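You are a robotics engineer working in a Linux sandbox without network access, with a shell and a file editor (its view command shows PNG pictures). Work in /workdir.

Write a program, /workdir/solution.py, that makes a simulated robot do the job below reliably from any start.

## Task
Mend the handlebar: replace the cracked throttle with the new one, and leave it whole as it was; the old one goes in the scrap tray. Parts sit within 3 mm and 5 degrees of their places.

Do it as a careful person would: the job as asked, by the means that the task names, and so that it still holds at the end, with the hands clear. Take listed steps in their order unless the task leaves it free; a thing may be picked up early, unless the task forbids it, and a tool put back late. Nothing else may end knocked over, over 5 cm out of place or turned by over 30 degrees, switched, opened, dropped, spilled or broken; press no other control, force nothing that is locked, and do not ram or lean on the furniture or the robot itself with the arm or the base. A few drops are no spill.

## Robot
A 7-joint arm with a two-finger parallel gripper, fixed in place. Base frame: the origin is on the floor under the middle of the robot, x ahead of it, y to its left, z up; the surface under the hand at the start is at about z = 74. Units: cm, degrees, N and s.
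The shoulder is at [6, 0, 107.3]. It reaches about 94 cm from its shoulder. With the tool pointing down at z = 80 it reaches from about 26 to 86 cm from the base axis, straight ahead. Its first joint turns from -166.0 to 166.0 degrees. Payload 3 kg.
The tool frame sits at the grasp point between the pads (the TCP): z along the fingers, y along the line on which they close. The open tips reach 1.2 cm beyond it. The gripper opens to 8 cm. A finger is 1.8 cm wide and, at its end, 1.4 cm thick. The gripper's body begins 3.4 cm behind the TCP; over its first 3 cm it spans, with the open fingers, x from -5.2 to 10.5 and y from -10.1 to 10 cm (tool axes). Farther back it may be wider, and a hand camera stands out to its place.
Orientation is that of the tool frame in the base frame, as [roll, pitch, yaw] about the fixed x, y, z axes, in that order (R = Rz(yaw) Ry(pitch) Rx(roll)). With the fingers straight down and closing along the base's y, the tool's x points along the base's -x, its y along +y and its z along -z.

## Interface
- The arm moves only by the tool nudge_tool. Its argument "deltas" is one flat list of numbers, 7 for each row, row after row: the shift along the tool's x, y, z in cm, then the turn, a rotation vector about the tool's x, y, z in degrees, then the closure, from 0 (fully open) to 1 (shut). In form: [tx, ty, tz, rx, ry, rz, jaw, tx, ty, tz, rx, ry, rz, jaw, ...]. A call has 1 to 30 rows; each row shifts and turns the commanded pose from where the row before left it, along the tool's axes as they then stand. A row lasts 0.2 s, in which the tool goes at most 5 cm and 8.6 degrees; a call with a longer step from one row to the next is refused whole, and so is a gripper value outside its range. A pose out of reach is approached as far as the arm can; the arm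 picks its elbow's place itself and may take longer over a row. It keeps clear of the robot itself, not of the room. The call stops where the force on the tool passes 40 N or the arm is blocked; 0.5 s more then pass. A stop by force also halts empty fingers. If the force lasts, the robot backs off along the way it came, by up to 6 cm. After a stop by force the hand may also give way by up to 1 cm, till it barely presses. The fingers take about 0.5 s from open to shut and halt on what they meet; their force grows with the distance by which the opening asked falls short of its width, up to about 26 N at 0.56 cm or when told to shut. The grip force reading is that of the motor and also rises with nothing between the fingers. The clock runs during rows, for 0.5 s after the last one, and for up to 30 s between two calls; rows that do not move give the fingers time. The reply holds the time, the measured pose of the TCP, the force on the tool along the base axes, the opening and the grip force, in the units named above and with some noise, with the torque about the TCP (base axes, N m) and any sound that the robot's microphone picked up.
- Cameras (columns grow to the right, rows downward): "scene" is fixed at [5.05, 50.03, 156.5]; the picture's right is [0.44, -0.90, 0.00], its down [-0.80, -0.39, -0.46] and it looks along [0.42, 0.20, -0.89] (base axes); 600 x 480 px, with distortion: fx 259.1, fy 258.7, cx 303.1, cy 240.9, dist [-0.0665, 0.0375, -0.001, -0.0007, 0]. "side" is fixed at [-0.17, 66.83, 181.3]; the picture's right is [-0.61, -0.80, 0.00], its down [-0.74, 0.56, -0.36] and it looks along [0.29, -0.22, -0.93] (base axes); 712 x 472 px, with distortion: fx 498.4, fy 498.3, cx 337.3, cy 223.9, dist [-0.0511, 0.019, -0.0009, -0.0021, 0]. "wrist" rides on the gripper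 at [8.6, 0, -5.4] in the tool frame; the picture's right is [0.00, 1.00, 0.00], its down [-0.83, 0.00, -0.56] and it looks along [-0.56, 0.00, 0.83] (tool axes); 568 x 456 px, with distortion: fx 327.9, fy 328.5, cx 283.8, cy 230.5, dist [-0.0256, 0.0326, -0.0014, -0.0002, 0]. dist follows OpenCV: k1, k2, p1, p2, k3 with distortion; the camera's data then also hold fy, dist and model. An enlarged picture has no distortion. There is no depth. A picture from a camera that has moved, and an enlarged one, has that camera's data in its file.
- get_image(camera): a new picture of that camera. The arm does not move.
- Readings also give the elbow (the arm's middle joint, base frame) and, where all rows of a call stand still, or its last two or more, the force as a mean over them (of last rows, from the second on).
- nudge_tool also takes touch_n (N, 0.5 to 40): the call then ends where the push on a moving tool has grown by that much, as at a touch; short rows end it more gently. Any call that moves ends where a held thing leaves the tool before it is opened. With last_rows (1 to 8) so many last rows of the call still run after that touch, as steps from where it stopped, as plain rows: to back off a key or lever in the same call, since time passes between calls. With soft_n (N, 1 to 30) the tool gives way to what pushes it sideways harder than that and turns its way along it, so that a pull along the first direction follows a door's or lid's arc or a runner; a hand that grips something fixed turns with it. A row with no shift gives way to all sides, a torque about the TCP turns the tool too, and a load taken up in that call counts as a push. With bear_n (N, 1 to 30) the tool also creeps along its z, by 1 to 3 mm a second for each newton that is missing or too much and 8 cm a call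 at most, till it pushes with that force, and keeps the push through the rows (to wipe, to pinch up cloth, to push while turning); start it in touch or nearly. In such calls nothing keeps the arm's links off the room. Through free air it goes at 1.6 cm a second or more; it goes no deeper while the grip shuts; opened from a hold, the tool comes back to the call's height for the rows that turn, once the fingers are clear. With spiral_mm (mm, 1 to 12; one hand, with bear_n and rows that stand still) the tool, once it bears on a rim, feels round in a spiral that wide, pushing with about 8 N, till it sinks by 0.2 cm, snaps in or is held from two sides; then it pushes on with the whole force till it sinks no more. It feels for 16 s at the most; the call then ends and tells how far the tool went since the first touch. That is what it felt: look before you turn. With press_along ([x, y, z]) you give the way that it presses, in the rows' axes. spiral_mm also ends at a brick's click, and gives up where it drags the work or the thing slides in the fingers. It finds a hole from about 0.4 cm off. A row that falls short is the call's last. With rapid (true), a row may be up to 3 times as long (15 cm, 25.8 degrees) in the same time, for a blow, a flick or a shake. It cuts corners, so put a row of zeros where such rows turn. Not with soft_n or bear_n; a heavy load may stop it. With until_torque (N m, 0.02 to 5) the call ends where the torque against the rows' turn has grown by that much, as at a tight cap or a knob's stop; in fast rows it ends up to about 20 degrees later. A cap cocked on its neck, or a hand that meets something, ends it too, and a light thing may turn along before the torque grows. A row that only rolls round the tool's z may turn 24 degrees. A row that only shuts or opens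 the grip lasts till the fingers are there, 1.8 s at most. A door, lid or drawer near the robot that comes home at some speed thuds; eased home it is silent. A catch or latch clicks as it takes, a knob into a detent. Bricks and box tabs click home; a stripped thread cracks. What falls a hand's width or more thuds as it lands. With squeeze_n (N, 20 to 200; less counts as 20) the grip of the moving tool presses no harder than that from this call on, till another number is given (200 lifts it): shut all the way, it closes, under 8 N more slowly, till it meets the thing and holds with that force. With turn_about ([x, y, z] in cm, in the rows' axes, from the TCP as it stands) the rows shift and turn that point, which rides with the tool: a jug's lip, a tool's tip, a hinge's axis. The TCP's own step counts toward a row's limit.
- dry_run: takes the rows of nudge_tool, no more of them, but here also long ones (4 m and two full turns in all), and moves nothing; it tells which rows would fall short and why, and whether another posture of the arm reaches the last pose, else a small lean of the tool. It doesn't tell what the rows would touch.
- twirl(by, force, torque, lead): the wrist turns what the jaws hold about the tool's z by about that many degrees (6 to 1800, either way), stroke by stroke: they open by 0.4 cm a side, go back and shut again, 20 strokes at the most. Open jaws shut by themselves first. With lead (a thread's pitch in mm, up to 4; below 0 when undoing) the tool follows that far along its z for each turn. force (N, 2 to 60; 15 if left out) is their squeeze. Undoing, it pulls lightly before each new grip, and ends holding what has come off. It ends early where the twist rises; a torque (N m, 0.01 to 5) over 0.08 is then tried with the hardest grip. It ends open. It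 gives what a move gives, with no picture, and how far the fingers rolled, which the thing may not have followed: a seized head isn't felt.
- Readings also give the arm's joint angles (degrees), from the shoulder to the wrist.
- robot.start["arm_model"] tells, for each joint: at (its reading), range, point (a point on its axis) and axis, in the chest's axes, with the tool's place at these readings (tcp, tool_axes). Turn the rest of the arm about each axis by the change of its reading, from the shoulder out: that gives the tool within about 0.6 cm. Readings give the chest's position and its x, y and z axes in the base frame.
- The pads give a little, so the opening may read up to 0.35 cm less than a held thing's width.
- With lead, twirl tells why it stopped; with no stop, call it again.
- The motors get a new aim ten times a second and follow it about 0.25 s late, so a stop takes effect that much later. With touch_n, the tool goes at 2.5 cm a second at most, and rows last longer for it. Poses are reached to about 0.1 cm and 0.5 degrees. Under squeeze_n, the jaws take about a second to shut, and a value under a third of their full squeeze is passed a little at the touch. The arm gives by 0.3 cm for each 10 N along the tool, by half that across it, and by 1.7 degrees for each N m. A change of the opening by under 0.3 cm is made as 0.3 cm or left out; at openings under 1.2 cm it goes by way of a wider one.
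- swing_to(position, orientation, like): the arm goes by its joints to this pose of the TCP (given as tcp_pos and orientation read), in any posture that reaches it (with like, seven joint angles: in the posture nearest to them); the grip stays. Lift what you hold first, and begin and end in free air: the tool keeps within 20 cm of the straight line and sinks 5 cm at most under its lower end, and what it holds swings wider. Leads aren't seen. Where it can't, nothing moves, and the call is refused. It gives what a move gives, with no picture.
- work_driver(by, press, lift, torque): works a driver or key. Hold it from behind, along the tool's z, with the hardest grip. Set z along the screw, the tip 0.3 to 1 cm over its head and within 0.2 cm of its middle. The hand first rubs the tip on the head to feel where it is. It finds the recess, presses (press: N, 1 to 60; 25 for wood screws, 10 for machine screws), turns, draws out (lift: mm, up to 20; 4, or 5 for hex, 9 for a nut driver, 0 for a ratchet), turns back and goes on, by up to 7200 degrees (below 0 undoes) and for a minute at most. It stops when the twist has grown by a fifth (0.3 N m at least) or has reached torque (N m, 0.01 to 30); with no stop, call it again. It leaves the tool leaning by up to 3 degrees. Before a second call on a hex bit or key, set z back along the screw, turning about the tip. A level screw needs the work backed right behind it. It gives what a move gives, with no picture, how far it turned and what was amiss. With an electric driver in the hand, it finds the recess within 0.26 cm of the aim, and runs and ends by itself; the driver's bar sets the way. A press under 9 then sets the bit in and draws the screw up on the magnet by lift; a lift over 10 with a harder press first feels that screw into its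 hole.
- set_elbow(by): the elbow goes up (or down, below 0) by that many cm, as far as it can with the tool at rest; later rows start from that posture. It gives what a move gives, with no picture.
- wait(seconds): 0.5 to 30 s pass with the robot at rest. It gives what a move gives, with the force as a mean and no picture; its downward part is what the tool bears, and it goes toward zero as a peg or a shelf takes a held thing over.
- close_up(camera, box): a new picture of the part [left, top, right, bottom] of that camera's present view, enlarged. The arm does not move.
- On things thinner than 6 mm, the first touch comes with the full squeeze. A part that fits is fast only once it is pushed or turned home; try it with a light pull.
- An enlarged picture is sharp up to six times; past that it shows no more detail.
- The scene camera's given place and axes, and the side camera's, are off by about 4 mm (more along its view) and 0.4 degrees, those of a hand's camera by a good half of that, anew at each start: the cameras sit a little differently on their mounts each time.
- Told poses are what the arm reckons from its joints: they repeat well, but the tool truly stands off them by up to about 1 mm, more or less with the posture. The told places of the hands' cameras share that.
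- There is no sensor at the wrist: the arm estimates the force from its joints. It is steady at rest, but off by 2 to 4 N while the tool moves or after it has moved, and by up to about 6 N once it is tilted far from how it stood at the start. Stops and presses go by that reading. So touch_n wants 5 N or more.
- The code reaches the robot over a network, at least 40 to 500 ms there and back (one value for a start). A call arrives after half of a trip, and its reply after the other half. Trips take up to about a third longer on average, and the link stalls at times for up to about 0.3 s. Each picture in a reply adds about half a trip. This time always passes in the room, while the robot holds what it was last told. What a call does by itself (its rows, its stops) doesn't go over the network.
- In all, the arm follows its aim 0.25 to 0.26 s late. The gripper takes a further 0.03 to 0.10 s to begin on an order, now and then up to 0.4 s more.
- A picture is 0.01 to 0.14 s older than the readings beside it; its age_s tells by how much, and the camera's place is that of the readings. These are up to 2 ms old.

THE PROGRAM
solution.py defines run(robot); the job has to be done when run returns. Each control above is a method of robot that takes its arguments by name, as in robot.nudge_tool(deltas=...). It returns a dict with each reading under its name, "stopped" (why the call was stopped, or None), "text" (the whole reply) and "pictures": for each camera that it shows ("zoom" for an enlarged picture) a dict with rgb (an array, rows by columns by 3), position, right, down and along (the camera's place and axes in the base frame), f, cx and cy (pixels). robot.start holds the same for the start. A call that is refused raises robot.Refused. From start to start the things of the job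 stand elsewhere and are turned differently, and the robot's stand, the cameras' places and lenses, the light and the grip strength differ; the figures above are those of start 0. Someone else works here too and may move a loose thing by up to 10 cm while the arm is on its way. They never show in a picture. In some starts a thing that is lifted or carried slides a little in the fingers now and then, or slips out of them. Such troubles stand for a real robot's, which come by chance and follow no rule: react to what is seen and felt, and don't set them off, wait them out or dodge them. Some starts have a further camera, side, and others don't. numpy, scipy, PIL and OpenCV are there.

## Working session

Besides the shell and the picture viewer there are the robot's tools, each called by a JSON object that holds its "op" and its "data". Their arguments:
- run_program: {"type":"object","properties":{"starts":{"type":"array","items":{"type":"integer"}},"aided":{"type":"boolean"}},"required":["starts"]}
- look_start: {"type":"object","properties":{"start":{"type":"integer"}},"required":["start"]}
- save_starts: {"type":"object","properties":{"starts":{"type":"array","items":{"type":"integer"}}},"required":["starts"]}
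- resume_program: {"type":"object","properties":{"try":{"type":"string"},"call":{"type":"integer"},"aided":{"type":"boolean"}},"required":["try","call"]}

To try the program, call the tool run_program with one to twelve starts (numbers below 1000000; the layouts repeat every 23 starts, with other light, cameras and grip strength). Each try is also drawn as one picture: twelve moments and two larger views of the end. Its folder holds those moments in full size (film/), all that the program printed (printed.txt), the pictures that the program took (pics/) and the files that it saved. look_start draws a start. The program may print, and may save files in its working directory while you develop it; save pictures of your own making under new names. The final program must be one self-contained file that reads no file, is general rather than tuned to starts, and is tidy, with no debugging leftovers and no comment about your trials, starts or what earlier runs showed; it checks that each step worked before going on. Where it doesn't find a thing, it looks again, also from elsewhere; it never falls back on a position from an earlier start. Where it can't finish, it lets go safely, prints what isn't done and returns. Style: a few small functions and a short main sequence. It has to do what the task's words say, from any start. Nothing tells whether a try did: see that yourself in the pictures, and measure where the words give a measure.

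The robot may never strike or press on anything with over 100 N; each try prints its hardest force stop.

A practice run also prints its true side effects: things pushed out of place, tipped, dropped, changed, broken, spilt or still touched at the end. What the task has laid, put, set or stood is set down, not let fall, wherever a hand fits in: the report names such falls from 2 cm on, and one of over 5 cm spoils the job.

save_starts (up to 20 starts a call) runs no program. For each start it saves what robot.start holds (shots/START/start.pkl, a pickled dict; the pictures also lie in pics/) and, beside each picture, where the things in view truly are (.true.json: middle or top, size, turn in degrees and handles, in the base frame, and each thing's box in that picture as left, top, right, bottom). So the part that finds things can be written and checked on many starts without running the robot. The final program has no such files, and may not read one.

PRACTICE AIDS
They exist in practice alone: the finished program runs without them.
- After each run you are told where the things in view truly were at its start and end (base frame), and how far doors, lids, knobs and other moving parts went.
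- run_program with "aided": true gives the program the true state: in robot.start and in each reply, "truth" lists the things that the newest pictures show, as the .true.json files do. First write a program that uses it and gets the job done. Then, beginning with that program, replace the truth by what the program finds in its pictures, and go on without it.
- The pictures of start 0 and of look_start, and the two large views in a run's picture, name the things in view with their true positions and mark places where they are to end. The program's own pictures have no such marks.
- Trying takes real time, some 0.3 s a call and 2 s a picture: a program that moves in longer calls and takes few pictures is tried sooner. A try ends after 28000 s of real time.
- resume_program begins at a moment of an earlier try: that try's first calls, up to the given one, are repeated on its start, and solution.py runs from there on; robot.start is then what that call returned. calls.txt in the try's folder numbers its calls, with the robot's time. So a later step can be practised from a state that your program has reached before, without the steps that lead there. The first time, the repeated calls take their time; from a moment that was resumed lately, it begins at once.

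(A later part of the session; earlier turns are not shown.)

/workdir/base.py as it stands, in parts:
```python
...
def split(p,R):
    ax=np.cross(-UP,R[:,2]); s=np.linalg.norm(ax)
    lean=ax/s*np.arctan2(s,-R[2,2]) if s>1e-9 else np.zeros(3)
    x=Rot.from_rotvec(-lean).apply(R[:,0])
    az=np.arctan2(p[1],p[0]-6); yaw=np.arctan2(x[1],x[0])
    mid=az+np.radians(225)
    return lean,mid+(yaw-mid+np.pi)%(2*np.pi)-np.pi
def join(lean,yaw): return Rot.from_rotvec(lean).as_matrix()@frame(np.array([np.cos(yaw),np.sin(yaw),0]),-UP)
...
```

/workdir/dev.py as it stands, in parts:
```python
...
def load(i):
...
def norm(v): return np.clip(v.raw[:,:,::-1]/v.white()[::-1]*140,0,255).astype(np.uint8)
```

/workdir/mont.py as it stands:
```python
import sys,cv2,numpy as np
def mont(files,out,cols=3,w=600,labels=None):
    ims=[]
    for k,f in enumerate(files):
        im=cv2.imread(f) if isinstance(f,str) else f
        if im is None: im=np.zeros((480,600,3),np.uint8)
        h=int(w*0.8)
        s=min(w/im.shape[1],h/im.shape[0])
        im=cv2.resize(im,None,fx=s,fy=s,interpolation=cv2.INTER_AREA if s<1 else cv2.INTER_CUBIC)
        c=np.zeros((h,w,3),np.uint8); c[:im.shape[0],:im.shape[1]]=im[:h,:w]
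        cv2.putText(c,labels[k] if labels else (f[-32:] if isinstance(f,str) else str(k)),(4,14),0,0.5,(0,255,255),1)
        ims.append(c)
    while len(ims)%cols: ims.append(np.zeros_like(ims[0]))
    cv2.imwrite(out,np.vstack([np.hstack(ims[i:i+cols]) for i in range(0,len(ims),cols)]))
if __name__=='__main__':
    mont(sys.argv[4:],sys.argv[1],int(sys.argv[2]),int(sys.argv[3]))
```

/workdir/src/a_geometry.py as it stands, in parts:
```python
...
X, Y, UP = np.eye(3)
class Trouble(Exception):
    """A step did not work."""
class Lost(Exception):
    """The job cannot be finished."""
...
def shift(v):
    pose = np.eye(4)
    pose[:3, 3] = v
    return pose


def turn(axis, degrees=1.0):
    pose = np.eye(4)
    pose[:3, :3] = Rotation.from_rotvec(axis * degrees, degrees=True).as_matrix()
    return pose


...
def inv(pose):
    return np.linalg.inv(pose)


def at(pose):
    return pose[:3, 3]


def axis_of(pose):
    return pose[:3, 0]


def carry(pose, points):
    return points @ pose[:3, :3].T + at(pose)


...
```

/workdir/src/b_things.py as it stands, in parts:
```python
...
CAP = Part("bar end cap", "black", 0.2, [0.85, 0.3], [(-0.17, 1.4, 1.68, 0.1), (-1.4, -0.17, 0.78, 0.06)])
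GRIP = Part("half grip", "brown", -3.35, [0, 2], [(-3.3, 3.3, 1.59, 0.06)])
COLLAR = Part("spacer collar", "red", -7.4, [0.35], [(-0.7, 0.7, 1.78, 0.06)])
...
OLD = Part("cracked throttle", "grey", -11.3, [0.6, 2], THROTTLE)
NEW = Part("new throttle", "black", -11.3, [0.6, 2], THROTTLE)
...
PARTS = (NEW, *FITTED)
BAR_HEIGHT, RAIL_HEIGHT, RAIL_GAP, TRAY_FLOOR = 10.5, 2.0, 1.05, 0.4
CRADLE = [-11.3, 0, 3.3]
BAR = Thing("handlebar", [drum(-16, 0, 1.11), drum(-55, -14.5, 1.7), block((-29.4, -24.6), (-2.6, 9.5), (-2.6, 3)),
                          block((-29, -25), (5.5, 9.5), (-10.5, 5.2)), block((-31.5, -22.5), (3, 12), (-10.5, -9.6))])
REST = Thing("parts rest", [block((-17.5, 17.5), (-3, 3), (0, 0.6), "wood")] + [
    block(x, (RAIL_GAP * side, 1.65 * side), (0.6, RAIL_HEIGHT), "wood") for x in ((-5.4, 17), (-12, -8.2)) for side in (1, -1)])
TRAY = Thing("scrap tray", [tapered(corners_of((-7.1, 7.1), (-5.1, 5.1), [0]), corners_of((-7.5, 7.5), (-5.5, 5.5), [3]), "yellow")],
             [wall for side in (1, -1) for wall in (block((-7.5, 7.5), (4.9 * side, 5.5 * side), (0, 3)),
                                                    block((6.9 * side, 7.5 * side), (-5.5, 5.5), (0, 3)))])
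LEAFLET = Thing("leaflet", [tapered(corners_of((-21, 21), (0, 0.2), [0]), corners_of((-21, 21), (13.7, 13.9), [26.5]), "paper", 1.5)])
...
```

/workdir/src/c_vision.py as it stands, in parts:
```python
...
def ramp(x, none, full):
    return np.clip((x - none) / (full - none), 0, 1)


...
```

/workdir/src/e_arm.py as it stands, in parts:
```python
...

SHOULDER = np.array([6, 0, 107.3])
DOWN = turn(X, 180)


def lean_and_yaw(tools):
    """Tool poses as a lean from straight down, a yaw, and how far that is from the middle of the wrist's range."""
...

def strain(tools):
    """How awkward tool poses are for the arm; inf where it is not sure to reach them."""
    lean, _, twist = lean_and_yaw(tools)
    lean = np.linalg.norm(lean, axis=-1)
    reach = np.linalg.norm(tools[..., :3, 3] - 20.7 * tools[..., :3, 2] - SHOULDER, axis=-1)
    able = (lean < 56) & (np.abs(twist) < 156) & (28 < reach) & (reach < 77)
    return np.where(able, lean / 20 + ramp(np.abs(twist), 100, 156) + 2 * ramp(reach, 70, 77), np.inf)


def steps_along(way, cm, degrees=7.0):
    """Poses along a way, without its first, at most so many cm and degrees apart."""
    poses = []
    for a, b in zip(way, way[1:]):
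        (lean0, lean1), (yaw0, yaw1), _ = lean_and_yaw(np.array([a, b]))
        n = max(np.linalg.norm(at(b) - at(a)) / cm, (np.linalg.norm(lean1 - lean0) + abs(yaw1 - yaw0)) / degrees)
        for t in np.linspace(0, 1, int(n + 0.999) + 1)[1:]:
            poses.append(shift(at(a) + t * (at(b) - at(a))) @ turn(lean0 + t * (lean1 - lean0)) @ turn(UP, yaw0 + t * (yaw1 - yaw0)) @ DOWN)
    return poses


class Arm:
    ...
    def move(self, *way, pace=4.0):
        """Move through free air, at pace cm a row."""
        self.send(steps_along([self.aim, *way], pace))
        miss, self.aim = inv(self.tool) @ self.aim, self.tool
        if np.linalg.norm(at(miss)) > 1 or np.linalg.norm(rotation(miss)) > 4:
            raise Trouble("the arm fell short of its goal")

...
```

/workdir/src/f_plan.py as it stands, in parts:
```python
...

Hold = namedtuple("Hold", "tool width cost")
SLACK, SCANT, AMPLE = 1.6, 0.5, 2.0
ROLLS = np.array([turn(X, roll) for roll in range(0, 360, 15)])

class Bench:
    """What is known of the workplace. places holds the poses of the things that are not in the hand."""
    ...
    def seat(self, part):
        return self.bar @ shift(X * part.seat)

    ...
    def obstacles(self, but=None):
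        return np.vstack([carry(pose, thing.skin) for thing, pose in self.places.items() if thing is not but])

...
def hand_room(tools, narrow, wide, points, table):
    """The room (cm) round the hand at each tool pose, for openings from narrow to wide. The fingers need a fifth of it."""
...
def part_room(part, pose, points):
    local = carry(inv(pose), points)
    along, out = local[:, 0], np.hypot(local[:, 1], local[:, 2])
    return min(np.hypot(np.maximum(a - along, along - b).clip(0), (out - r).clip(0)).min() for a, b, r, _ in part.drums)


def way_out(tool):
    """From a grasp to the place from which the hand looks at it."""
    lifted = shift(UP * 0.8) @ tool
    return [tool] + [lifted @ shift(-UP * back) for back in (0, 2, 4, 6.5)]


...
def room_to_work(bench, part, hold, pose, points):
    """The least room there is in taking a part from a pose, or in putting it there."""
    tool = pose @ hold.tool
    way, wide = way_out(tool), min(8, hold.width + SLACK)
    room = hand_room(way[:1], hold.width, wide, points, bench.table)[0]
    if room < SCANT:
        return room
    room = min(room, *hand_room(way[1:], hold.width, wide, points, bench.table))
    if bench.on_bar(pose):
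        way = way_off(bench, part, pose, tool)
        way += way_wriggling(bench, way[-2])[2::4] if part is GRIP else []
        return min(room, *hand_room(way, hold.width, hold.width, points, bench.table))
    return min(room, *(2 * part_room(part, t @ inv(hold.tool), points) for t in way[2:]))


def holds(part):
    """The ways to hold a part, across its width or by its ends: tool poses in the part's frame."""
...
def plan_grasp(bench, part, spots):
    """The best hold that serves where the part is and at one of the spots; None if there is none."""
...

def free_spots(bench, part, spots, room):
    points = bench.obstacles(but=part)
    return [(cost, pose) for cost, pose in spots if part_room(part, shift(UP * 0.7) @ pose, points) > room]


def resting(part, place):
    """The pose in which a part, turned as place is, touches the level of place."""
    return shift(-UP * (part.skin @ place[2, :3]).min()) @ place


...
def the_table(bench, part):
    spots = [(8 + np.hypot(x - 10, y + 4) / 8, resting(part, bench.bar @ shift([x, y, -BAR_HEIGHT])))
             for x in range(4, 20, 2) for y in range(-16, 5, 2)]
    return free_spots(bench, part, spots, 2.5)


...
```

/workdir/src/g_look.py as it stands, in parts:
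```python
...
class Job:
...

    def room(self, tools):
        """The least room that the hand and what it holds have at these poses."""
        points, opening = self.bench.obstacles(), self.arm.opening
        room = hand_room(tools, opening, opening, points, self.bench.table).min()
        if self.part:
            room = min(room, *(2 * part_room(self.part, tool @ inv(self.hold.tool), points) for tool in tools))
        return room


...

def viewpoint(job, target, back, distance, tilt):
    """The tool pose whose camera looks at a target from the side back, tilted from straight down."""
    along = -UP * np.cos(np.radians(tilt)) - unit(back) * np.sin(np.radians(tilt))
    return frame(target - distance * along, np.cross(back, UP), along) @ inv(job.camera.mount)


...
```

```bash
cd /workdir; cp -r src src_v2; cat > t10.py <<'E'
from dev import *
import sys
def bench_of(run):
    S,cam=state(run); T={t.name:t for t in (*PARTS,BAR,REST,TRAY,LEAFLET)}
    b=Bench(S['places']['handlebar'])
    for k in (REST,TRAY,LEAFLET):
        if k.name in S['places']: b.places[k]=S['places'][k.name]
    b.places[NEW]=b.places[REST]@shift(CRADLE)
    return b
RUNS={}
for d in sorted(glob.glob('runs/02[4-9]_*')+glob.glob('runs/030_*')):
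    if os.path.exists(d+'/state.pkl'):
        S=pickle.load(open(d+'/state.pkl','rb'))
        if 'leaflet' in S['places']: RUNS[int(d.split('start')[1])%23]=os.path.basename(d)
def state(run):
    S=pickle.load(open(f'/workdir/runs/{run}/state.pkl','rb')); return S,None
def stripped(b):
    for part,g in ((CAP,the_rest),(GRIP,the_rest),(COLLAR,the_rest),(OLD,the_tray)):
        sp=g(b,part); b.places[part]=min(sp,key=lambda s:s[0])[1]
    return b
if __name__=='__main__':
    for i in sorted(RUNS):
        b=bench_of(RUNS[i]); d=lambda t:inv(b.bar)@b.places[t]
        print(i,RUNS[i],at(b.bar)[:2].round(),'dist %.0f'%((at(b.bar)-SHOULDER)@b.bar[:3,1]),'side %.0f'%((at(b.bar)-SHOULDER)@b.bar[:3,0]),*['%s %s %.0f'%(t.name[-4:],at(d(t))[:2].round(),np.degrees(np.arctan2(*axis_of(d(t))[1::-1]))) for t in (REST,TRAY,LEAFLET)])
E
export OMP_NUM_THREADS=1; python3 t10.py
```

```text
0 030_start23 [52. 42.] dist 62 side 2 rest [ 1. -7.] 15 tray [-30. -16.] -180 flet [ 3. 12.] 7
1 030_start24 [ 46. -55.] dist 67 side 11 rest [ -8. -13.] 7 tray [-14.   5.] 63 flet [-6. 20.] -1
2 030_start25 [59. 21.] dist 52 side 22 rest [  5. -16.] -20 tray [-12.   4.] 146 flet [-4. 22.] -0
3 030_start26 [69. 39.] dist 72 side 17 rest [ 5. -7.] 7 tray [-30. -16.] 0 flet [ 8. 11.] 12
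4 030_start27 [ 50. -59.] dist 72 side 11 rest [-3. -8.] 12 tray [-30. -16.] 0 flet [ 0. 11.] -3
5 030_start5 [72. -2.] dist 66 side 1 rest [ -5. -18.] -9 tray [-16.  -2.] -26 flet [-15.  18.] -0
6 030_start29 [52. 42.] dist 62 side 2 rest [-2. -5.] 16 tray [-30. -16.] -0 flet [-13.  17.] -0
7 030_start30 [62. 39.] dist 67 side 12 rest [-4. -7.] -1 tray [-30. -16.] 0 flet [ 1. 16.] -1
8 030_start31 [62. 39.] dist 67 side 12 rest [ -4. -19.] 5 tray [-18.  -3.] -3 flet [-3. 19.] -3
9 027_start9 [59. 21.] dist 52 side 22 rest [ -1. -17.] 4 tray [-11.   4.] 21 flet [-7. 18.] -2
10 027_start10 [66. 35.] dist 67 side 17 rest [-3. -5.] 18 tray [-30. -16.] -180 flet [-1. 18.] -4
11 027_start11 [66. 35.] dist 67 side 17 rest [-4. -9.] -2 tray [-30. -16.] -0 flet [-16.  15.] -14
12 027_start12 [52. 35.] dist 57 side 7 rest [-2. -9.] 10 tray [-30. -16.] 0 flet [ 7. 13.] 12
13 027_start13 [55. 39.] dist 62 side 7 rest [-3. -6.] 20 tray [-30. -16.] -180 flet [ 3. 13.] 6
14 027_start14 [36. 57.] dist 57 side 31 rest [ -7. -12.] -8 tray [-13.   3.] 154 flet [-10.  18.] 8
15 029_start15 [55. 39.] dist 62 side 7 rest [ -2. -13.] 9 tray [-30. -16.] -180 flet [-13.  16.] 4
16 029_start16 [67. -1.] dist 61 side 2 rest [ 1. -2.] 10 tray [-30. -16.] -0 flet [-13.  17.] -7
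17 029_start17 [69. 39.] dist 72 side 17 rest [  4. -19.] -5 tray [-30. -16.] 0 flet [ 3. 14.] 12
19 029_start19 [ 72. -16.] dist 66 side 17 rest [  1. -15.] -4 tray [-30. -16.] 0 flet [-7. 16.] -7
20 029_start20 [69. 39.] dist 72 side 17 rest [  6. -11.] 2 tray [-30. -16.] -180 flet [ 2. 15.] -1
21 029_start21 [62. 39.] dist 67 side 12 rest [  2. -19.] 10 tray [-30. -16.] 0 flet [-7. 18.] 5
22 029_start22 [ 77. -16.] dist 71 side 17 rest [  4. -11.] -15 tray [-30. -16.] 1 flet [-1. 14.] -7
```

```bash
cd /workdir; python3 - <<'E'
import re
s=open('src/e_arm.py').read()
old=s[s.index('def strain(tools):'):s.index('def steps_along')]
new='''def strain(tools):
    """How awkward tool poses are for the arm; inf where it is not sure to reach them."""
    lean, _, twist = lean_and_yaw(tools)
    lean, z = np.linalg.norm(lean, axis=-1), tools[..., :3, 2]
    wrist = tools[..., :3, 3] - HAND_LENGTH * z - SHOULDER
    reach = np.hypot(np.sum(wrist * z, -1), np.linalg.norm(np.cross(wrist, z), axis=-1) - WRIST_OFFSET)
    able = (lean < 56) & (np.abs(twist) < 156) & (20 < reach) & (reach < 70.5)
    return np.where(able, lean / 20 + ramp(np.abs(twist), 100, 156) + 3 * ramp(reach, 62, 70.5), np.inf)


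'''
s=s.replace(old,new).replace('SHOULDER = np.array([6, 0, 107.3])\n','SHOULDER = np.array([6, 0, 107.3])\nHAND_LENGTH, WRIST_OFFSET = 20.7, 8.8\n')
open('src/e_arm.py','w').write(s)
E
python3 - <<'E'
import pickle,numpy as np
np.set_printoptions(precision=2,suppress=True)
S=pickle.load(open('/workdir/shots/0/start.pkl','rb'))
m=S['arm_model']; print(m if not isinstance(m,dict) else '\n'.join(f'{k}: {v}' for k,v in m.items()))
E
```

```text
at: [49.14, -12.23, 1.11, 123.85, 0.25, 68.39, 50.14]
range: [[-164.0, 164.0], [-99.0, 99.0], [-164.0, 164.0], [6.0, 174.0], [-164.0, 164.0], [-33.0, 179.0], [-209.0, 119.0]]
point: [[6.0, 0.0, 0.0], [6.0, 0.0, 0.0], [1.62, -5.06, 30.88], [6.77, 1.14, 32.63], [31.58, 30.9, 26.15], [31.58, 30.9, 26.15], [37.22, 37.65, 15.45]]
axis: [[0.0, 0.0, 1.0], [-0.7563, 0.6542, 0.0], [-0.1386, -0.1602, 0.9773], [-0.7686, 0.6397, -0.0041], [0.5959, 0.7135, -0.3685], [-0.7676, 0.641, 0.0], [-0.0001, -0.0002, -1.0]]
slides: [False, False, False, False, False, False, False]
tcp: [37.21, 37.65, 5.45]
tool_axes: [[-1.0, 0.0, 0.0001], [0.0, 1.0, -0.0002], [-0.0001, -0.0002, -1.0]]
```

```bash
cd /workdir; cat > t11.py <<'E'
from t10 import *
def scenario(i,part):
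    b=stripped(bench_of(RUNS[i]))
    order=[NEW,COLLAR,GRIP,CAP]
    if part in order:
        for p in order[:order.index(part)]: b.places[p]=b.seat(p)
    return b
def drop(b,part,rng):
    pts=b.obstacles(but=part)
    while True:
        place=b.bar@shift([rng.uniform(-12,18),rng.uniform(-14,10),-BAR_HEIGHT])@turn(UP,rng.normal(0,30))
        up=part in (COLLAR,CAP) and rng.random()<0.25
        pose=resting(part,place@turn(Y,90 if up else 0))
        if part_room(part,pose,pts)<0.05 or (at(inv(b.places[LEAFLET])@pose)[1]>-1) or (np.abs(at(inv(b.places[REST])@pose)[:2])<[17.5,3]).all(): continue
        kind='up' if up else 'free'
        if not up and rng.random()<0.7:
            d=pose[:3,1]*rng.choice([1,1,-1]); kind='wall'
            for k in range(150):
                if part_room(part,shift(d*0.2)@pose,pts)<0.15: break
                pose=shift(d*0.2)@pose
            else: continue
        return pose,kind
if __name__=='__main__':
    rng=np.random.default_rng(int(sys.argv[1])); t=time.time(); out=[]
    for n in range(int(sys.argv[2])):
        i=rng.choice(sorted(RUNS)); part=[NEW,COLLAR,GRIP,CAP][rng.integers(4)]
        b=scenario(i,part); pose,kind=drop(b,part,rng); b.places[part]=pose
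        h=plan_grasp(b,part,the_table(b,part))
        d=inv(b.bar)@pose
        out.append((i,part.name,pose,kind,h is not None))
        if h is None: print(i,part.name,kind,at(d)[:2].round(),axis_of(d).round(2),'leaflet gap %.1f rest %.1f'%(at(inv(b.places[LEAFLET])@pose)[1],at(inv(b.places[REST])@pose)[1]),'r %.0f'%np.linalg.norm((at(pose)-SHOULDER)[:2]),flush=True)
    pickle.dump(out,open(f'mc{sys.argv[1]}.pkl','wb')); print(np.mean([o[-1] for o in out]),time.time()-t)
E
export OMP_NUM_THREADS=1; (python3 t11.py 1 100 > o1.txt &  python3 t11.py 2 100 > o2.txt; wait); cat o1.txt o2.txt
```

```text
2 spacer collar wall [-6. -4.] [ 1.  0. -0.] leaflet gap -25.4 rest 8.2 r 52
17 bar end cap up [-11.  -1.] [ 0. -0. -1.] leaflet gap -12.0 rest 16.6 r 71
10 half grip wall [-8. -1.] [ 0.97 -0.26 -0.  ] leaflet gap -19.2 rest 4.9 r 67
4 bar end cap wall [ 6. -3.] [ 0.79 -0.61 -0.  ] leaflet gap -12.9 rest 3.8 r 72
20 new throttle free [8. 8.] [ 0.71 -0.7   0.  ] leaflet gap -6.8 rest 19.3 r 84
1 half grip free [-5.  4.] [ 0.66 -0.75 -0.  ] leaflet gap -15.7 rest 17.4 r 72
20 bar end cap wall [17. -8.] [0.8 0.6 0. ] leaflet gap -22.2 rest 3.3 r 73
21 bar end cap up [  3. -12.] [ 0. -0. -1.] leaflet gap -31.2 rest 6.1 r 57
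17 new throttle wall [15. 14.] [ 0.98 -0.2   0.  ] leaflet gap -2.7 rest 33.8 r 92
17 spacer collar wall [ 6. 13.] [1.   0.06 0.  ] leaflet gap -1.2 rest 32.7 r 89
10 half grip wall [-2. -1.] [0.94 0.33 0.  ] leaflet gap -18.3 rest 3.6 r 68
17 new throttle wall [-5. 11.] [ 0.92  0.38 -0.  ] leaflet gap -1.5 rest 28.9 r 84
1 spacer collar up [13.  9.] [ 0.  0. -1.] leaflet gap -11.2 rest 19.2 r 80
14 half grip free [-4. -7.] [ 0.67 -0.75 -0.  ] leaflet gap -26.2 rest 5.2 r 56
10 bar end cap wall [-9. 17.] [ 1.    0.02 -0.  ] leaflet gap -1.3 rest 22.6 r 85
3 spacer collar up [-2.  7.] [ 0. -0. -1.] leaflet gap -1.5 rest 14.6 r 81
20 bar end cap up [-9.  1.] [ 0. -0. -1.] leaflet gap -14.1 rest 13.2 r 74
1 spacer collar wall [ 4. 19.] [ 0.92 -0.4  -0.  ] leaflet gap -1.4 rest 30.3 r 87
4 half grip wall [-8. 10.] [ 1.   -0.02 -0.  ] leaflet gap -1.3 rest 18.8 r 82
3 spacer collar free [13.  4.] [1.   0.01 0.  ] leaflet gap -7.6 rest 9.6 r 82
17 new throttle wall [-12.   8.] [0.67 0.74 0.  ] leaflet gap -2.6 rest 25.7 r 81
11 spacer collar up [15. -2.] [ 0. -0. -1.] leaflet gap -8.6 rest 7.7 r 73
10 spacer collar up [-1.  1.] [ 0.  0. -1.] leaflet gap -16.7 rest 4.7 r 70
10 half grip free [-10.   6.] [ 0.85 -0.53  0.  ] leaflet gap -12.4 rest 12.3 r 73
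19 new throttle wall [-1. 13.] [ 0.93 -0.38  0.  ] leaflet gap -2.4 rest 28.1 r 80
21 spacer collar wall [  4. -14.] [ 0.8 -0.6  0. ] leaflet gap -33.4 rest 3.8 r 56
22 bar end cap up [18.  3.] [ 0. -0. -1.] leaflet gap -8.6 rest 17.1 r 82
7 spacer collar free [-3.  9.] [1.   0.03 0.  ] leaflet gap -6.9 rest 15.8 r 77
1 bar end cap wall [13. 19.] [ 0.98 -0.22  0.  ] leaflet gap -1.2 rest 29.3 r 89
16 spacer collar up [-3.  5.] [ 0. -0. -1.] leaflet gap -10.6 rest 7.6 r 65
13 spacer collar wall [ 9. 13.] [ 0.91 -0.42  0.  ] leaflet gap -0.9 rest 14.0 r 77
21 spacer collar up [-4.  4.] [ 0.  0. -1.] leaflet gap -14.5 rest 23.2 r 72
7 spacer collar wall [-5. -3.] [ 0.89 -0.45  0.  ] leaflet gap -18.7 rest 4.0 r 65
20 bar end cap wall [-4. -8.] [ 0.78 -0.63 -0.  ] leaflet gap -23.0 rest 4.0 r 66
7 spacer collar free [0. 2.] [ 0.69  0.72 -0.  ] leaflet gap -13.4 rest 9.2 r 71
1 new throttle free [-2.  9.] [ 0.5  -0.86 -0.  ] leaflet gap -11.4 rest 21.3 r 77
17 new throttle free [13.  8.] [0.99 0.14 0.  ] leaflet gap -7.3 rest 28.5 r 86
9 bar end cap up [ -7. -12.] [ 0. -0. -1.] leaflet gap -30.5 rest 5.3 r 43
0 new throttle wall [-1.  9.] [ 0.89  0.45 -0.  ] leaflet gap -1.9 rest 16.5 r 72
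20 half grip free [-0. -2.] [ 0.99 -0.15  0.  ] leaflet gap -17.1 rest 9.5 r 72
1 half grip wall [14. 19.] [1.   0.01 0.  ] leaflet gap -1.1 rest 29.2 r 89
20 bar end cap up [-7.  6.] [ 0. -0. -1.] leaflet gap -9.5 rest 17.6 r 79
16 spacer collar wall [-10.  16.] [0.9  0.44 0.  ] leaflet gap -0.6 rest 19.6 r 77
4 spacer collar up [-3.  3.] [ 0. -0. -1.] leaflet gap -7.4 rest 11.5 r 76
11 half grip wall [-5. 11.] [ 0.98 -0.2  -0.  ] leaflet gap -1.2 rest 19.6 r 79
20 bar end cap up [-8.  0.] [ 0. -0. -1.] leaflet gap -15.0 rest 12.2 r 73
10 bar end cap wall [-8. -3.] [0.96 0.29 0.  ] leaflet gap -20.6 rest 3.7 r 65
7 bar end cap up [-7.  9.] [ 0. -0. -1.] leaflet gap -6.7 rest 16.0 r 77
1 bar end cap up [-4.  7.] [ 0. -0. -1.] leaflet gap -12.7 rest 20.2 r 75
12 new throttle wall [ 3. -4.] [0.92 0.39 0.  ] leaflet gap -15.3 rest 4.6 r 55
0.5 46.05534601211548
19 spacer collar free [-3.  6.] [ 0.29 -0.96 -0.  ] leaflet gap -10.0 rest 20.6 r 72
21 new throttle wall [ 8. 18.] [ 0.93  0.37 -0.  ] leaflet gap -1.6 rest 34.9 r 88
11 spacer collar free [2. 8.] [ 0.8   0.59 -0.  ] leaflet gap -3.0 rest 16.3 r 77
17 half grip wall [19. 14.] [ 0.92 -0.39  0.  ] leaflet gap -2.8 rest 34.9 r 94
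3 bar end cap up [ -9. -14.] [ 0.  0. -1.] leaflet gap -20.1 rest -4.8 r 60
0 bar end cap wall [-11.   9.] [ 0.94  0.35 -0.  ] leaflet gap -1.1 rest 18.8 r 72
5 bar end cap free [-4. -4.] [ 0.94  0.34 -0.  ] leaflet gap -22.3 rest 14.3 r 62
3 new throttle free [13.  9.] [ 1.    0.05 -0.  ] leaflet gap -2.6 rest 14.8 r 87
15 half grip wall [-14.  14.] [ 0.96  0.29 -0.  ] leaflet gap -1.8 rest 28.8 r 77
20 bar end cap wall [-3. 14.] [0.97 0.26 0.  ] leaflet gap -1.3 rest 25.5 r 87
16 bar end cap up [-12.   7.] [ 0.  0. -1.] leaflet gap -8.9 rest 11.6 r 69
5 spacer collar free [1. 0.] [ 0.76  0.65 -0.  ] leaflet gap -18.1 rest 19.2 r 66
3 spacer collar up [-11.   1.] [ 0.  0. -1.] leaflet gap -5.5 rest 9.8 r 74
17 half grip wall [-23.  -8.] [ 0.68 -0.74  0.  ] leaflet gap -15.6 rest 9.2 r 65
5 bar end cap up [ 1. -8.] [ 0.  0. -1.] leaflet gap -26.0 rest 11.3 r 58
20 spacer collar wall [20. 14.] [ 0.68 -0.73  0.  ] leaflet gap -0.9 rest 24.5 r 94
7 half grip wall [-14.  14.] [ 0.82  0.57 -0.  ] leaflet gap -2.0 rest 20.8 r 82
14 half grip wall [-4. -2.] [ 0.76  0.65 -0.  ] leaflet gap -21.2 rest 10.2 r 61
19 new throttle free [-5.  5.] [ 0.95 -0.31 -0.  ] leaflet gap -10.5 rest 20.2 r 72
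14 half grip wall [11. 20.] [ 0.99  0.12 -0.  ] leaflet gap -1.2 rest 34.5 r 87
2 spacer collar wall [-2. 21.] [ 0.79  0.62 -0.  ] leaflet gap -1.3 rest 32.0 r 76
20 spacer collar wall [ 3. 14.] [ 0.74 -0.67  0.  ] leaflet gap -1.3 rest 25.1 r 88
20 new throttle wall [18. 13.] [ 1.   -0.03  0.  ] leaflet gap -1.6 rest 23.9 r 92
19 new throttle wall [-21.  -9.] [ 0.87 -0.49 -0.  ] leaflet gap -26.2 rest 5.3 r 57
12 spacer collar up [4. 9.] [ 0.  0. -1.] leaflet gap -3.4 rest 16.5 r 67
4 half grip free [-0. -1.] [ 0.84  0.54 -0.  ] leaflet gap -12.0 rest 6.3 r 72
21 half grip wall [ 7. 18.] [0.99 0.17 0.  ] leaflet gap -1.4 rest 35.2 r 88
22 half grip free [5. 6.] [ 0.9  -0.43  0.  ] leaflet gap -7.5 rest 16.6 r 80
19 bar end cap wall [-23.  16.] [0.73 0.69 0.  ] leaflet gap -1.7 rest 30.0 r 82
19 spacer collar up [-3.  3.] [ 0. -0. -1.] leaflet gap -12.9 rest 17.6 r 70
3 bar end cap wall [-4.  7.] [ 0.97 -0.23 -0.  ] leaflet gap -1.1 rest 14.8 r 80
20 half grip free [-9.  9.] [ 1.   -0.01  0.  ] leaflet gap -6.7 rest 20.5 r 81
2 bar end cap up [14. -3.] [ 0.  0. -1.] leaflet gap -24.5 rest 15.6 r 61
12 bar end cap up [-9.  0.] [ 0. -0. -1.] leaflet gap -9.1 rest 10.3 r 58
22 bar end cap wall [ 6. 12.] [ 0.97  0.26 -0.  ] leaflet gap -1.6 rest 22.3 r 85
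7 half grip wall [-9. 14.] [ 0.96  0.29 -0.  ] leaflet gap -1.7 rest 21.1 r 82
17 spacer collar free [-0.  8.] [0.98 0.21 0.  ] leaflet gap -5.3 rest 26.7 r 82
20 half grip wall [ 7. 14.] [ 1.   -0.08 -0.  ] leaflet gap -1.3 rest 24.9 r 89
12 half grip wall [-5.  8.] [ 0.98 -0.22  0.  ] leaflet gap -2.0 rest 17.6 r 66
13 new throttle wall [-11.  10.] [0.9  0.44 0.  ] leaflet gap -1.9 rest 17.6 r 72
0.6 47.70980167388916
```

```bash
cd /workdir; cat > t12.py <<'E'
from t11 import *
O=pickle.load(open('mc1.pkl','rb'))+pickle.load(open('mc2.pkl','rb'))
T={t.name:t for t in PARTS}
for p in PARTS: print(p.name,len(holds(p)),[h.width for h in holds(p)][-2:])
def rough(part,pose,table,leans=range(0,56,11)):
    out=[]; sk=carry(pose,part.skin)
    for yaw in range(0,360,15):
      for pitch in [-l for l in leans[1:]]+list(leans):
        for roll in (0,-15,15):
          for h in (0.2,0.9):
            tool=shift(at(pose)*[1,1,0]+UP*max(at(pose)[2],table+1.45))@turn(UP,yaw)@turn(X,roll)@turn(Y,pitch)@DOWN@shift(-UP*h)
            out.append(tool)
    return np.array(out)
import sys
n=0;ok=[0,0,0]
for i,name,pose,kind,good in O:
    if good: continue
    part=T[name]; b=scenario(i,part); b.places[part]=pose; pts=b.obstacles(but=part); n+=1
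    res=[]
    tools=rough(part,pose,b.table); tools=tools[np.isfinite(strain(tools))]
    sk=carry(pose,part.skin); best=0; nb=0
    for ch in np.array_split(tools,max(1,len(tools)//60)):
        if not len(ch): continue
        for t in ch[hand_room(ch,4,4,pts[::17],b.table)>0.25]:
            L=carry(inv(t),sk); m=(np.abs(L[:,0])<1.3)&(L[:,2]<1.5); w=2*np.abs(L[m,1]).max()
            if w>7.4: continue
            r=hand_room(way_out(t),w*0.8,w+0.8,pts,b.table).min(); best=max(best,r); nb+=r>0.5
            if nb>3: break
        if nb>3: break
    d=inv(b.bar)@pose
    ok[0]+=best>0.5; ok[1]+=best>0.25
    if best<=0.5: print(i,name,kind,at(d)[:2].round(),axis_of(d).round(1),'gap %.1f rest %.1f'%(at(inv(b.places[LEAFLET])@pose)[1],at(inv(b.places[REST])@pose)[1]),'r %.0f'%np.linalg.norm((at(pose)-SHOULDER)[:2]),len(tools),'%.2f'%best,flush=True)
print(n,ok)
E
export OMP_NUM_THREADS=1; time python3 t12.py
```

```text
new throttle 38 [6.4, 6.4]
cracked throttle 38 [6.4, 6.4]
spacer collar 28 [1.4, 1.4]
half grip 40 [6.6, 6.6]
bar end cap 54 [2.8, 2.8]
2 spacer collar wall [-6. -4.] [ 1.  0. -0.] gap -25.4 rest 8.2 r 52 1210 0.48
17 bar end cap up [-11.  -1.] [ 0. -0. -1.] gap -12.0 rest 16.6 r 71 917 0.00
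10 half grip wall [-8. -1.] [ 1.  -0.3 -0. ] gap -19.2 rest 4.9 r 67 1038 0.00
1 half grip free [-5.  4.] [ 0.7 -0.8 -0. ] gap -15.7 rest 17.4 r 72 886 0.13
17 new throttle wall [15. 14.] [ 1.  -0.2  0. ] gap -2.7 rest 33.8 r 92 0 0.00
17 spacer collar wall [ 6. 13.] [1.  0.1 0. ] gap -1.2 rest 32.7 r 89 0 0.00
10 half grip wall [-2. -1.] [0.9 0.3 0. ] gap -18.3 rest 3.6 r 68 1037 0.00
17 new throttle wall [-5. 11.] [ 0.9  0.4 -0. ] gap -1.5 rest 28.9 r 84 260 0.00
3 spacer collar up [-2.  7.] [ 0. -0. -1.] gap -1.5 rest 14.6 r 81 422 0.00
20 bar end cap up [-9.  1.] [ 0. -0. -1.] gap -14.1 rest 13.2 r 74 776 0.00
4 half grip wall [-8. 10.] [ 1. -0. -0.] gap -1.3 rest 18.8 r 82 351 0.00
17 new throttle wall [-12.   8.] [0.7 0.7 0. ] gap -2.6 rest 25.7 r 81 448 0.00
10 spacer collar up [-1.  1.] [ 0.  0. -1.] gap -16.7 rest 4.7 r 70 971 0.00
10 half grip free [-10.   6.] [ 0.8 -0.5  0. ] gap -12.4 rest 12.3 r 73 818 0.11
1 bar end cap wall [13. 19.] [ 1.  -0.2  0. ] gap -1.2 rest 29.3 r 89 0 0.00
21 spacer collar up [-4.  4.] [ 0.  0. -1.] gap -14.5 rest 23.2 r 72 894 0.00
7 spacer collar wall [-5. -3.] [ 0.9 -0.4  0. ] gap -18.7 rest 4.0 r 65 1087 0.16
20 half grip free [-0. -2.] [ 1.  -0.1  0. ] gap -17.1 rest 9.5 r 72 885 0.30
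1 half grip wall [14. 19.] [1. 0. 0.] gap -1.1 rest 29.2 r 89 0 0.00
20 bar end cap up [-7.  6.] [ 0. -0. -1.] gap -9.5 rest 17.6 r 79 517 0.00
4 spacer collar up [-3.  3.] [ 0. -0. -1.] gap -7.4 rest 11.5 r 76 680 0.00
11 half grip wall [-5. 11.] [ 1.  -0.2 -0. ] gap -1.2 rest 19.6 r 79 492 0.00
20 bar end cap up [-8.  0.] [ 0. -0. -1.] gap -15.0 rest 12.2 r 73 827 0.00
10 bar end cap wall [-8. -3.] [1.  0.3 0. ] gap -20.6 rest 3.7 r 65 1080 0.00
7 bar end cap up [-7.  9.] [ 0. -0. -1.] gap -6.7 rest 16.0 r 77 660 0.37
1 bar end cap up [-4.  7.] [ 0. -0. -1.] gap -12.7 rest 20.2 r 75 732 0.37
17 half grip wall [19. 14.] [ 0.9 -0.4  0. ] gap -2.8 rest 34.9 r 94 0 0.00
0 bar end cap wall [-11.   9.] [ 0.9  0.4 -0. ] gap -1.1 rest 18.8 r 72 886 0.00
5 bar end cap free [-4. -4.] [ 0.9  0.3 -0. ] gap -22.3 rest 14.3 r 62 1159 0.40
15 half grip wall [-14.  14.] [ 1.   0.3 -0. ] gap -1.8 rest 28.8 r 77 654 0.35
20 bar end cap wall [-3. 14.] [1.  0.3 0. ] gap -1.3 rest 25.5 r 87 63 0.00
3 spacer collar up [-11.   1.] [ 0.  0. -1.] gap -5.5 rest 9.8 r 74 802 0.00
20 spacer collar wall [20. 14.] [ 0.7 -0.7  0. ] gap -0.9 rest 24.5 r 94 0 0.00
7 half grip wall [-14.  14.] [ 0.8  0.6 -0. ] gap -2.0 rest 20.8 r 82 395 0.42
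14 half grip wall [-4. -2.] [ 0.8  0.6 -0. ] gap -21.2 rest 10.2 r 61 1181 0.04
19 new throttle free [-5.  5.] [ 1.  -0.3 -0. ] gap -10.5 rest 20.2 r 72 894 0.39
14 half grip wall [11. 20.] [ 1.   0.1 -0. ] gap -1.2 rest 34.5 r 87 56 0.00
20 spacer collar wall [ 3. 14.] [ 0.7 -0.7  0. ] gap -1.3 rest 25.1 r 88 0 0.00
20 new throttle wall [18. 13.] [ 1. -0.  0.] gap -1.6 rest 23.9 r 92 0 0.00
4 half grip free [-0. -1.] [ 0.8  0.5 -0. ] gap -12.0 rest 6.3 r 72 884 0.00
19 bar end cap wall [-23.  16.] [0.7 0.7 0. ] gap -1.7 rest 30.0 r 82 353 0.00
19 spacer collar up [-3.  3.] [ 0. -0. -1.] gap -12.9 rest 17.6 r 70 994 0.00
3 bar end cap wall [-4.  7.] [ 1.  -0.2 -0. ] gap -1.1 rest 14.8 r 80 456 0.00
20 half grip free [-9.  9.] [ 1. -0.  0.] gap -6.7 rest 20.5 r 81 404 0.00
12 bar end cap up [-9.  0.] [ 0. -0. -1.] gap -9.1 rest 10.3 r 58 1205 0.00
22 bar end cap wall [ 6. 12.] [ 1.   0.3 -0. ] gap -1.6 rest 22.3 r 85 164 0.47
7 half grip wall [-9. 14.] [ 1.   0.3 -0. ] gap -1.7 rest 21.1 r 82 380 0.00
17 spacer collar free [-0.  8.] [1.  0.2 0. ] gap -5.3 rest 26.7 r 82 358 0.00
20 half grip wall [ 7. 14.] [ 1.  -0.1 -0. ] gap -1.3 rest 24.9 r 89 0 0.00
12 half grip wall [-5.  8.] [ 1.  -0.2  0. ] gap -2.0 rest 17.6 r 66 1089 0.00
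13 new throttle wall [-11.  10.] [0.9 0.4 0. ] gap -1.9 rest 17.6 r 72 896 0.00
90 [np.int64(39), np.int64(48), 0]
real	0m46.464s
user	0m45.245s
sys	0m0.199s
```

```bash
cd /workdir; python3 - <<'E'
def sub(f,a,b,n=1):
    s=open(f).read(); assert s.count(a)>=1,(f,a); open(f,'w').write(s.replace(a,b) if n==0 else s.replace(a,b,n))
def between(f,a,b,new):
    s=open(f).read(); i=s.index(a); j=s.index(b,i); open(f,'w').write(s[:i]+new+s[j:])
P,G,H='src/f_plan.py','src/g_look.py','src/h_job.py'
sub(P,'Hold = namedtuple("Hold", "tool width cost")\nSLACK, SCANT, AMPLE = 1.6, 0.5, 2.0\n','''Hold = namedtuple("Hold", "tool width cost slack", defaults=[1.6])
SCANT, AMPLE = 0.5, 2.0
''')
sub(P,'min(8, hold.width + SLACK)','min(8, hold.width + hold.slack)')
sub(P,'def free_spots(','''def rough_hold(bench, part):
    """For a part that lies awkwardly: any hold by which the fingers get round it, though it will turn in them."""
    pose, points = bench.places[part], bench.obstacles(but=part)
    middle = shift([*at(pose)[:2], max(pose[2, 3], bench.table + 1.45)])
    tools = np.array([middle @ turn(UP, yaw) @ turn(X, roll) @ turn(Y, pitch) @ DOWN @ shift(-UP * shy) for yaw in range(0, 360, 10)
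                      for roll in (0, -15, 15) for pitch in range(-54, 55, 9) for shy in (0.2, 0.8)])
    skew = np.degrees(np.arcsin(np.abs(tools[:, :3, 1] @ axis_of(pose)).clip(0, 1)))
    costs = strain(tools) + np.minimum(skew, 90 - skew) / 10
    for tool in tools[np.argsort(costs)[:np.isfinite(costs).sum()]]:
        x, y, z = carry(inv(tool) @ pose, part.skin).T
        hold = Hold(inv(pose) @ tool, 2 * np.abs(y[(np.abs(x) < 1.3) & (z < 1.5)]).max(), np.inf, 0.9)
        rooms = (hand_room(way, 0.8 * hold.width, hold.width + hold.slack, some, bench.table).min()
                 for way, some in (([tool], points[::11]), (way_out(tool), points)))
        if hold.width + hold.slack < 8 and all(room > 0.7 * SCANT for room in rooms):
            return hold
    raise Lost(f"the hand cannot get at the {part.name}")


def free_spots(''')
between(G,'    def room(self, tools):','def viewpoint(','''    def room(self, tools, every=1):
        """The least room that the hand and what it holds have at these poses."""
        points, opening = self.bench.obstacles()[::every], self.arm.opening
        room = hand_room(tools, opening, opening, points, self.bench.table).min()
        if self.part:
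            room = min(room, *(2 * part_room(self.part, tool @ inv(self.hold.tool), points) for tool in tools))
        return room


def ways(bench, start, goal):
    """Ways from pose to pose: drawn back along the fingers or not, then level at some height, straight or round a corner."""
    out = axis_of(bench.bar)
    for a, b in itertools.product(*([pose @ shift(-UP * back) for back in (0, 4.5, 11)] for pose in (start, goal))):
        yield [start, a, b, goal]
        for height in (6, 7.5, 9, 11, 14, 18, 23, 30):
            c, d = (shift(UP * (bench.table + height - pose[2, 3])) @ pose for pose in (a, b))
            along = out * ((at(d) - at(c)) @ out)
            for corner in (c, shift(along) @ c, shift(-along) @ d):
                yield [start, a, c, corner, d, b, goal]


def effort(job, way):
    """A way's length. With a part in the hand, height counts too, the more so towards the table's front edge."""
    points = carry(inv(job.bench.bar), np.array([at(pose) for pose in way]))
    _, away, up = (points[1:] + points[:-1]).T / 2
    risk = (up + BAR_HEIGHT) / 3 * (1 + 2 * ramp(-away, 8, 20)) if job.part else 0
    return np.sum(np.linalg.norm(np.diff(points, axis=0), axis=1) * (1 + risk))


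def travel(job, goal):
    """Go to a pose by the easiest way that is clear; slowly, if a part is in the hand."""
    start = job.arm.aim
    choices = sorted(ways(job.bench, start, goal), key=lambda way: effort(job, way))
    for need in (max(SCANT, min(job.room([start]), job.room([goal])) - 0.2), SCANT / 2):
        for way in choices:
            if np.isfinite(strain(np.array(way[1:-1]))).all() and job.room(way[1:], 11) > need:
                steps = steps_along(way, 1.5) or [goal]
                if job.room(steps, 11) > need and job.room(steps) > need:
                    return job.arm.move(*way, pace=1.2 if job.part else 4.0)
    raise Trouble("there is no clear way for the hand")


''')
E
grep -n SLACK src/*.py; python3 - <<'E'
import os; os.chdir('/workdir')
from t11 import *
b=scenario(8,NEW); t=time.time(); p=b.obstacles(); print(len(p),time.time()-t)
E
```

```text
src/h_job.py:75:    arm.grip(hold.width + SLACK)
src/h_job.py:88:        arm.grip(hold.width + SLACK)
src/h_job.py:102:    job.arm.grip(max(job.arm.opening, job.hold.width) + SLACK)
src/h_job.py:177:        if np.isfinite(strain(down)) and hand_room(steps_along([above, down], 2), 0, job.hold.width + SLACK, points, -99).min() > SCANT:
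6646 0.00019478797912597656
```

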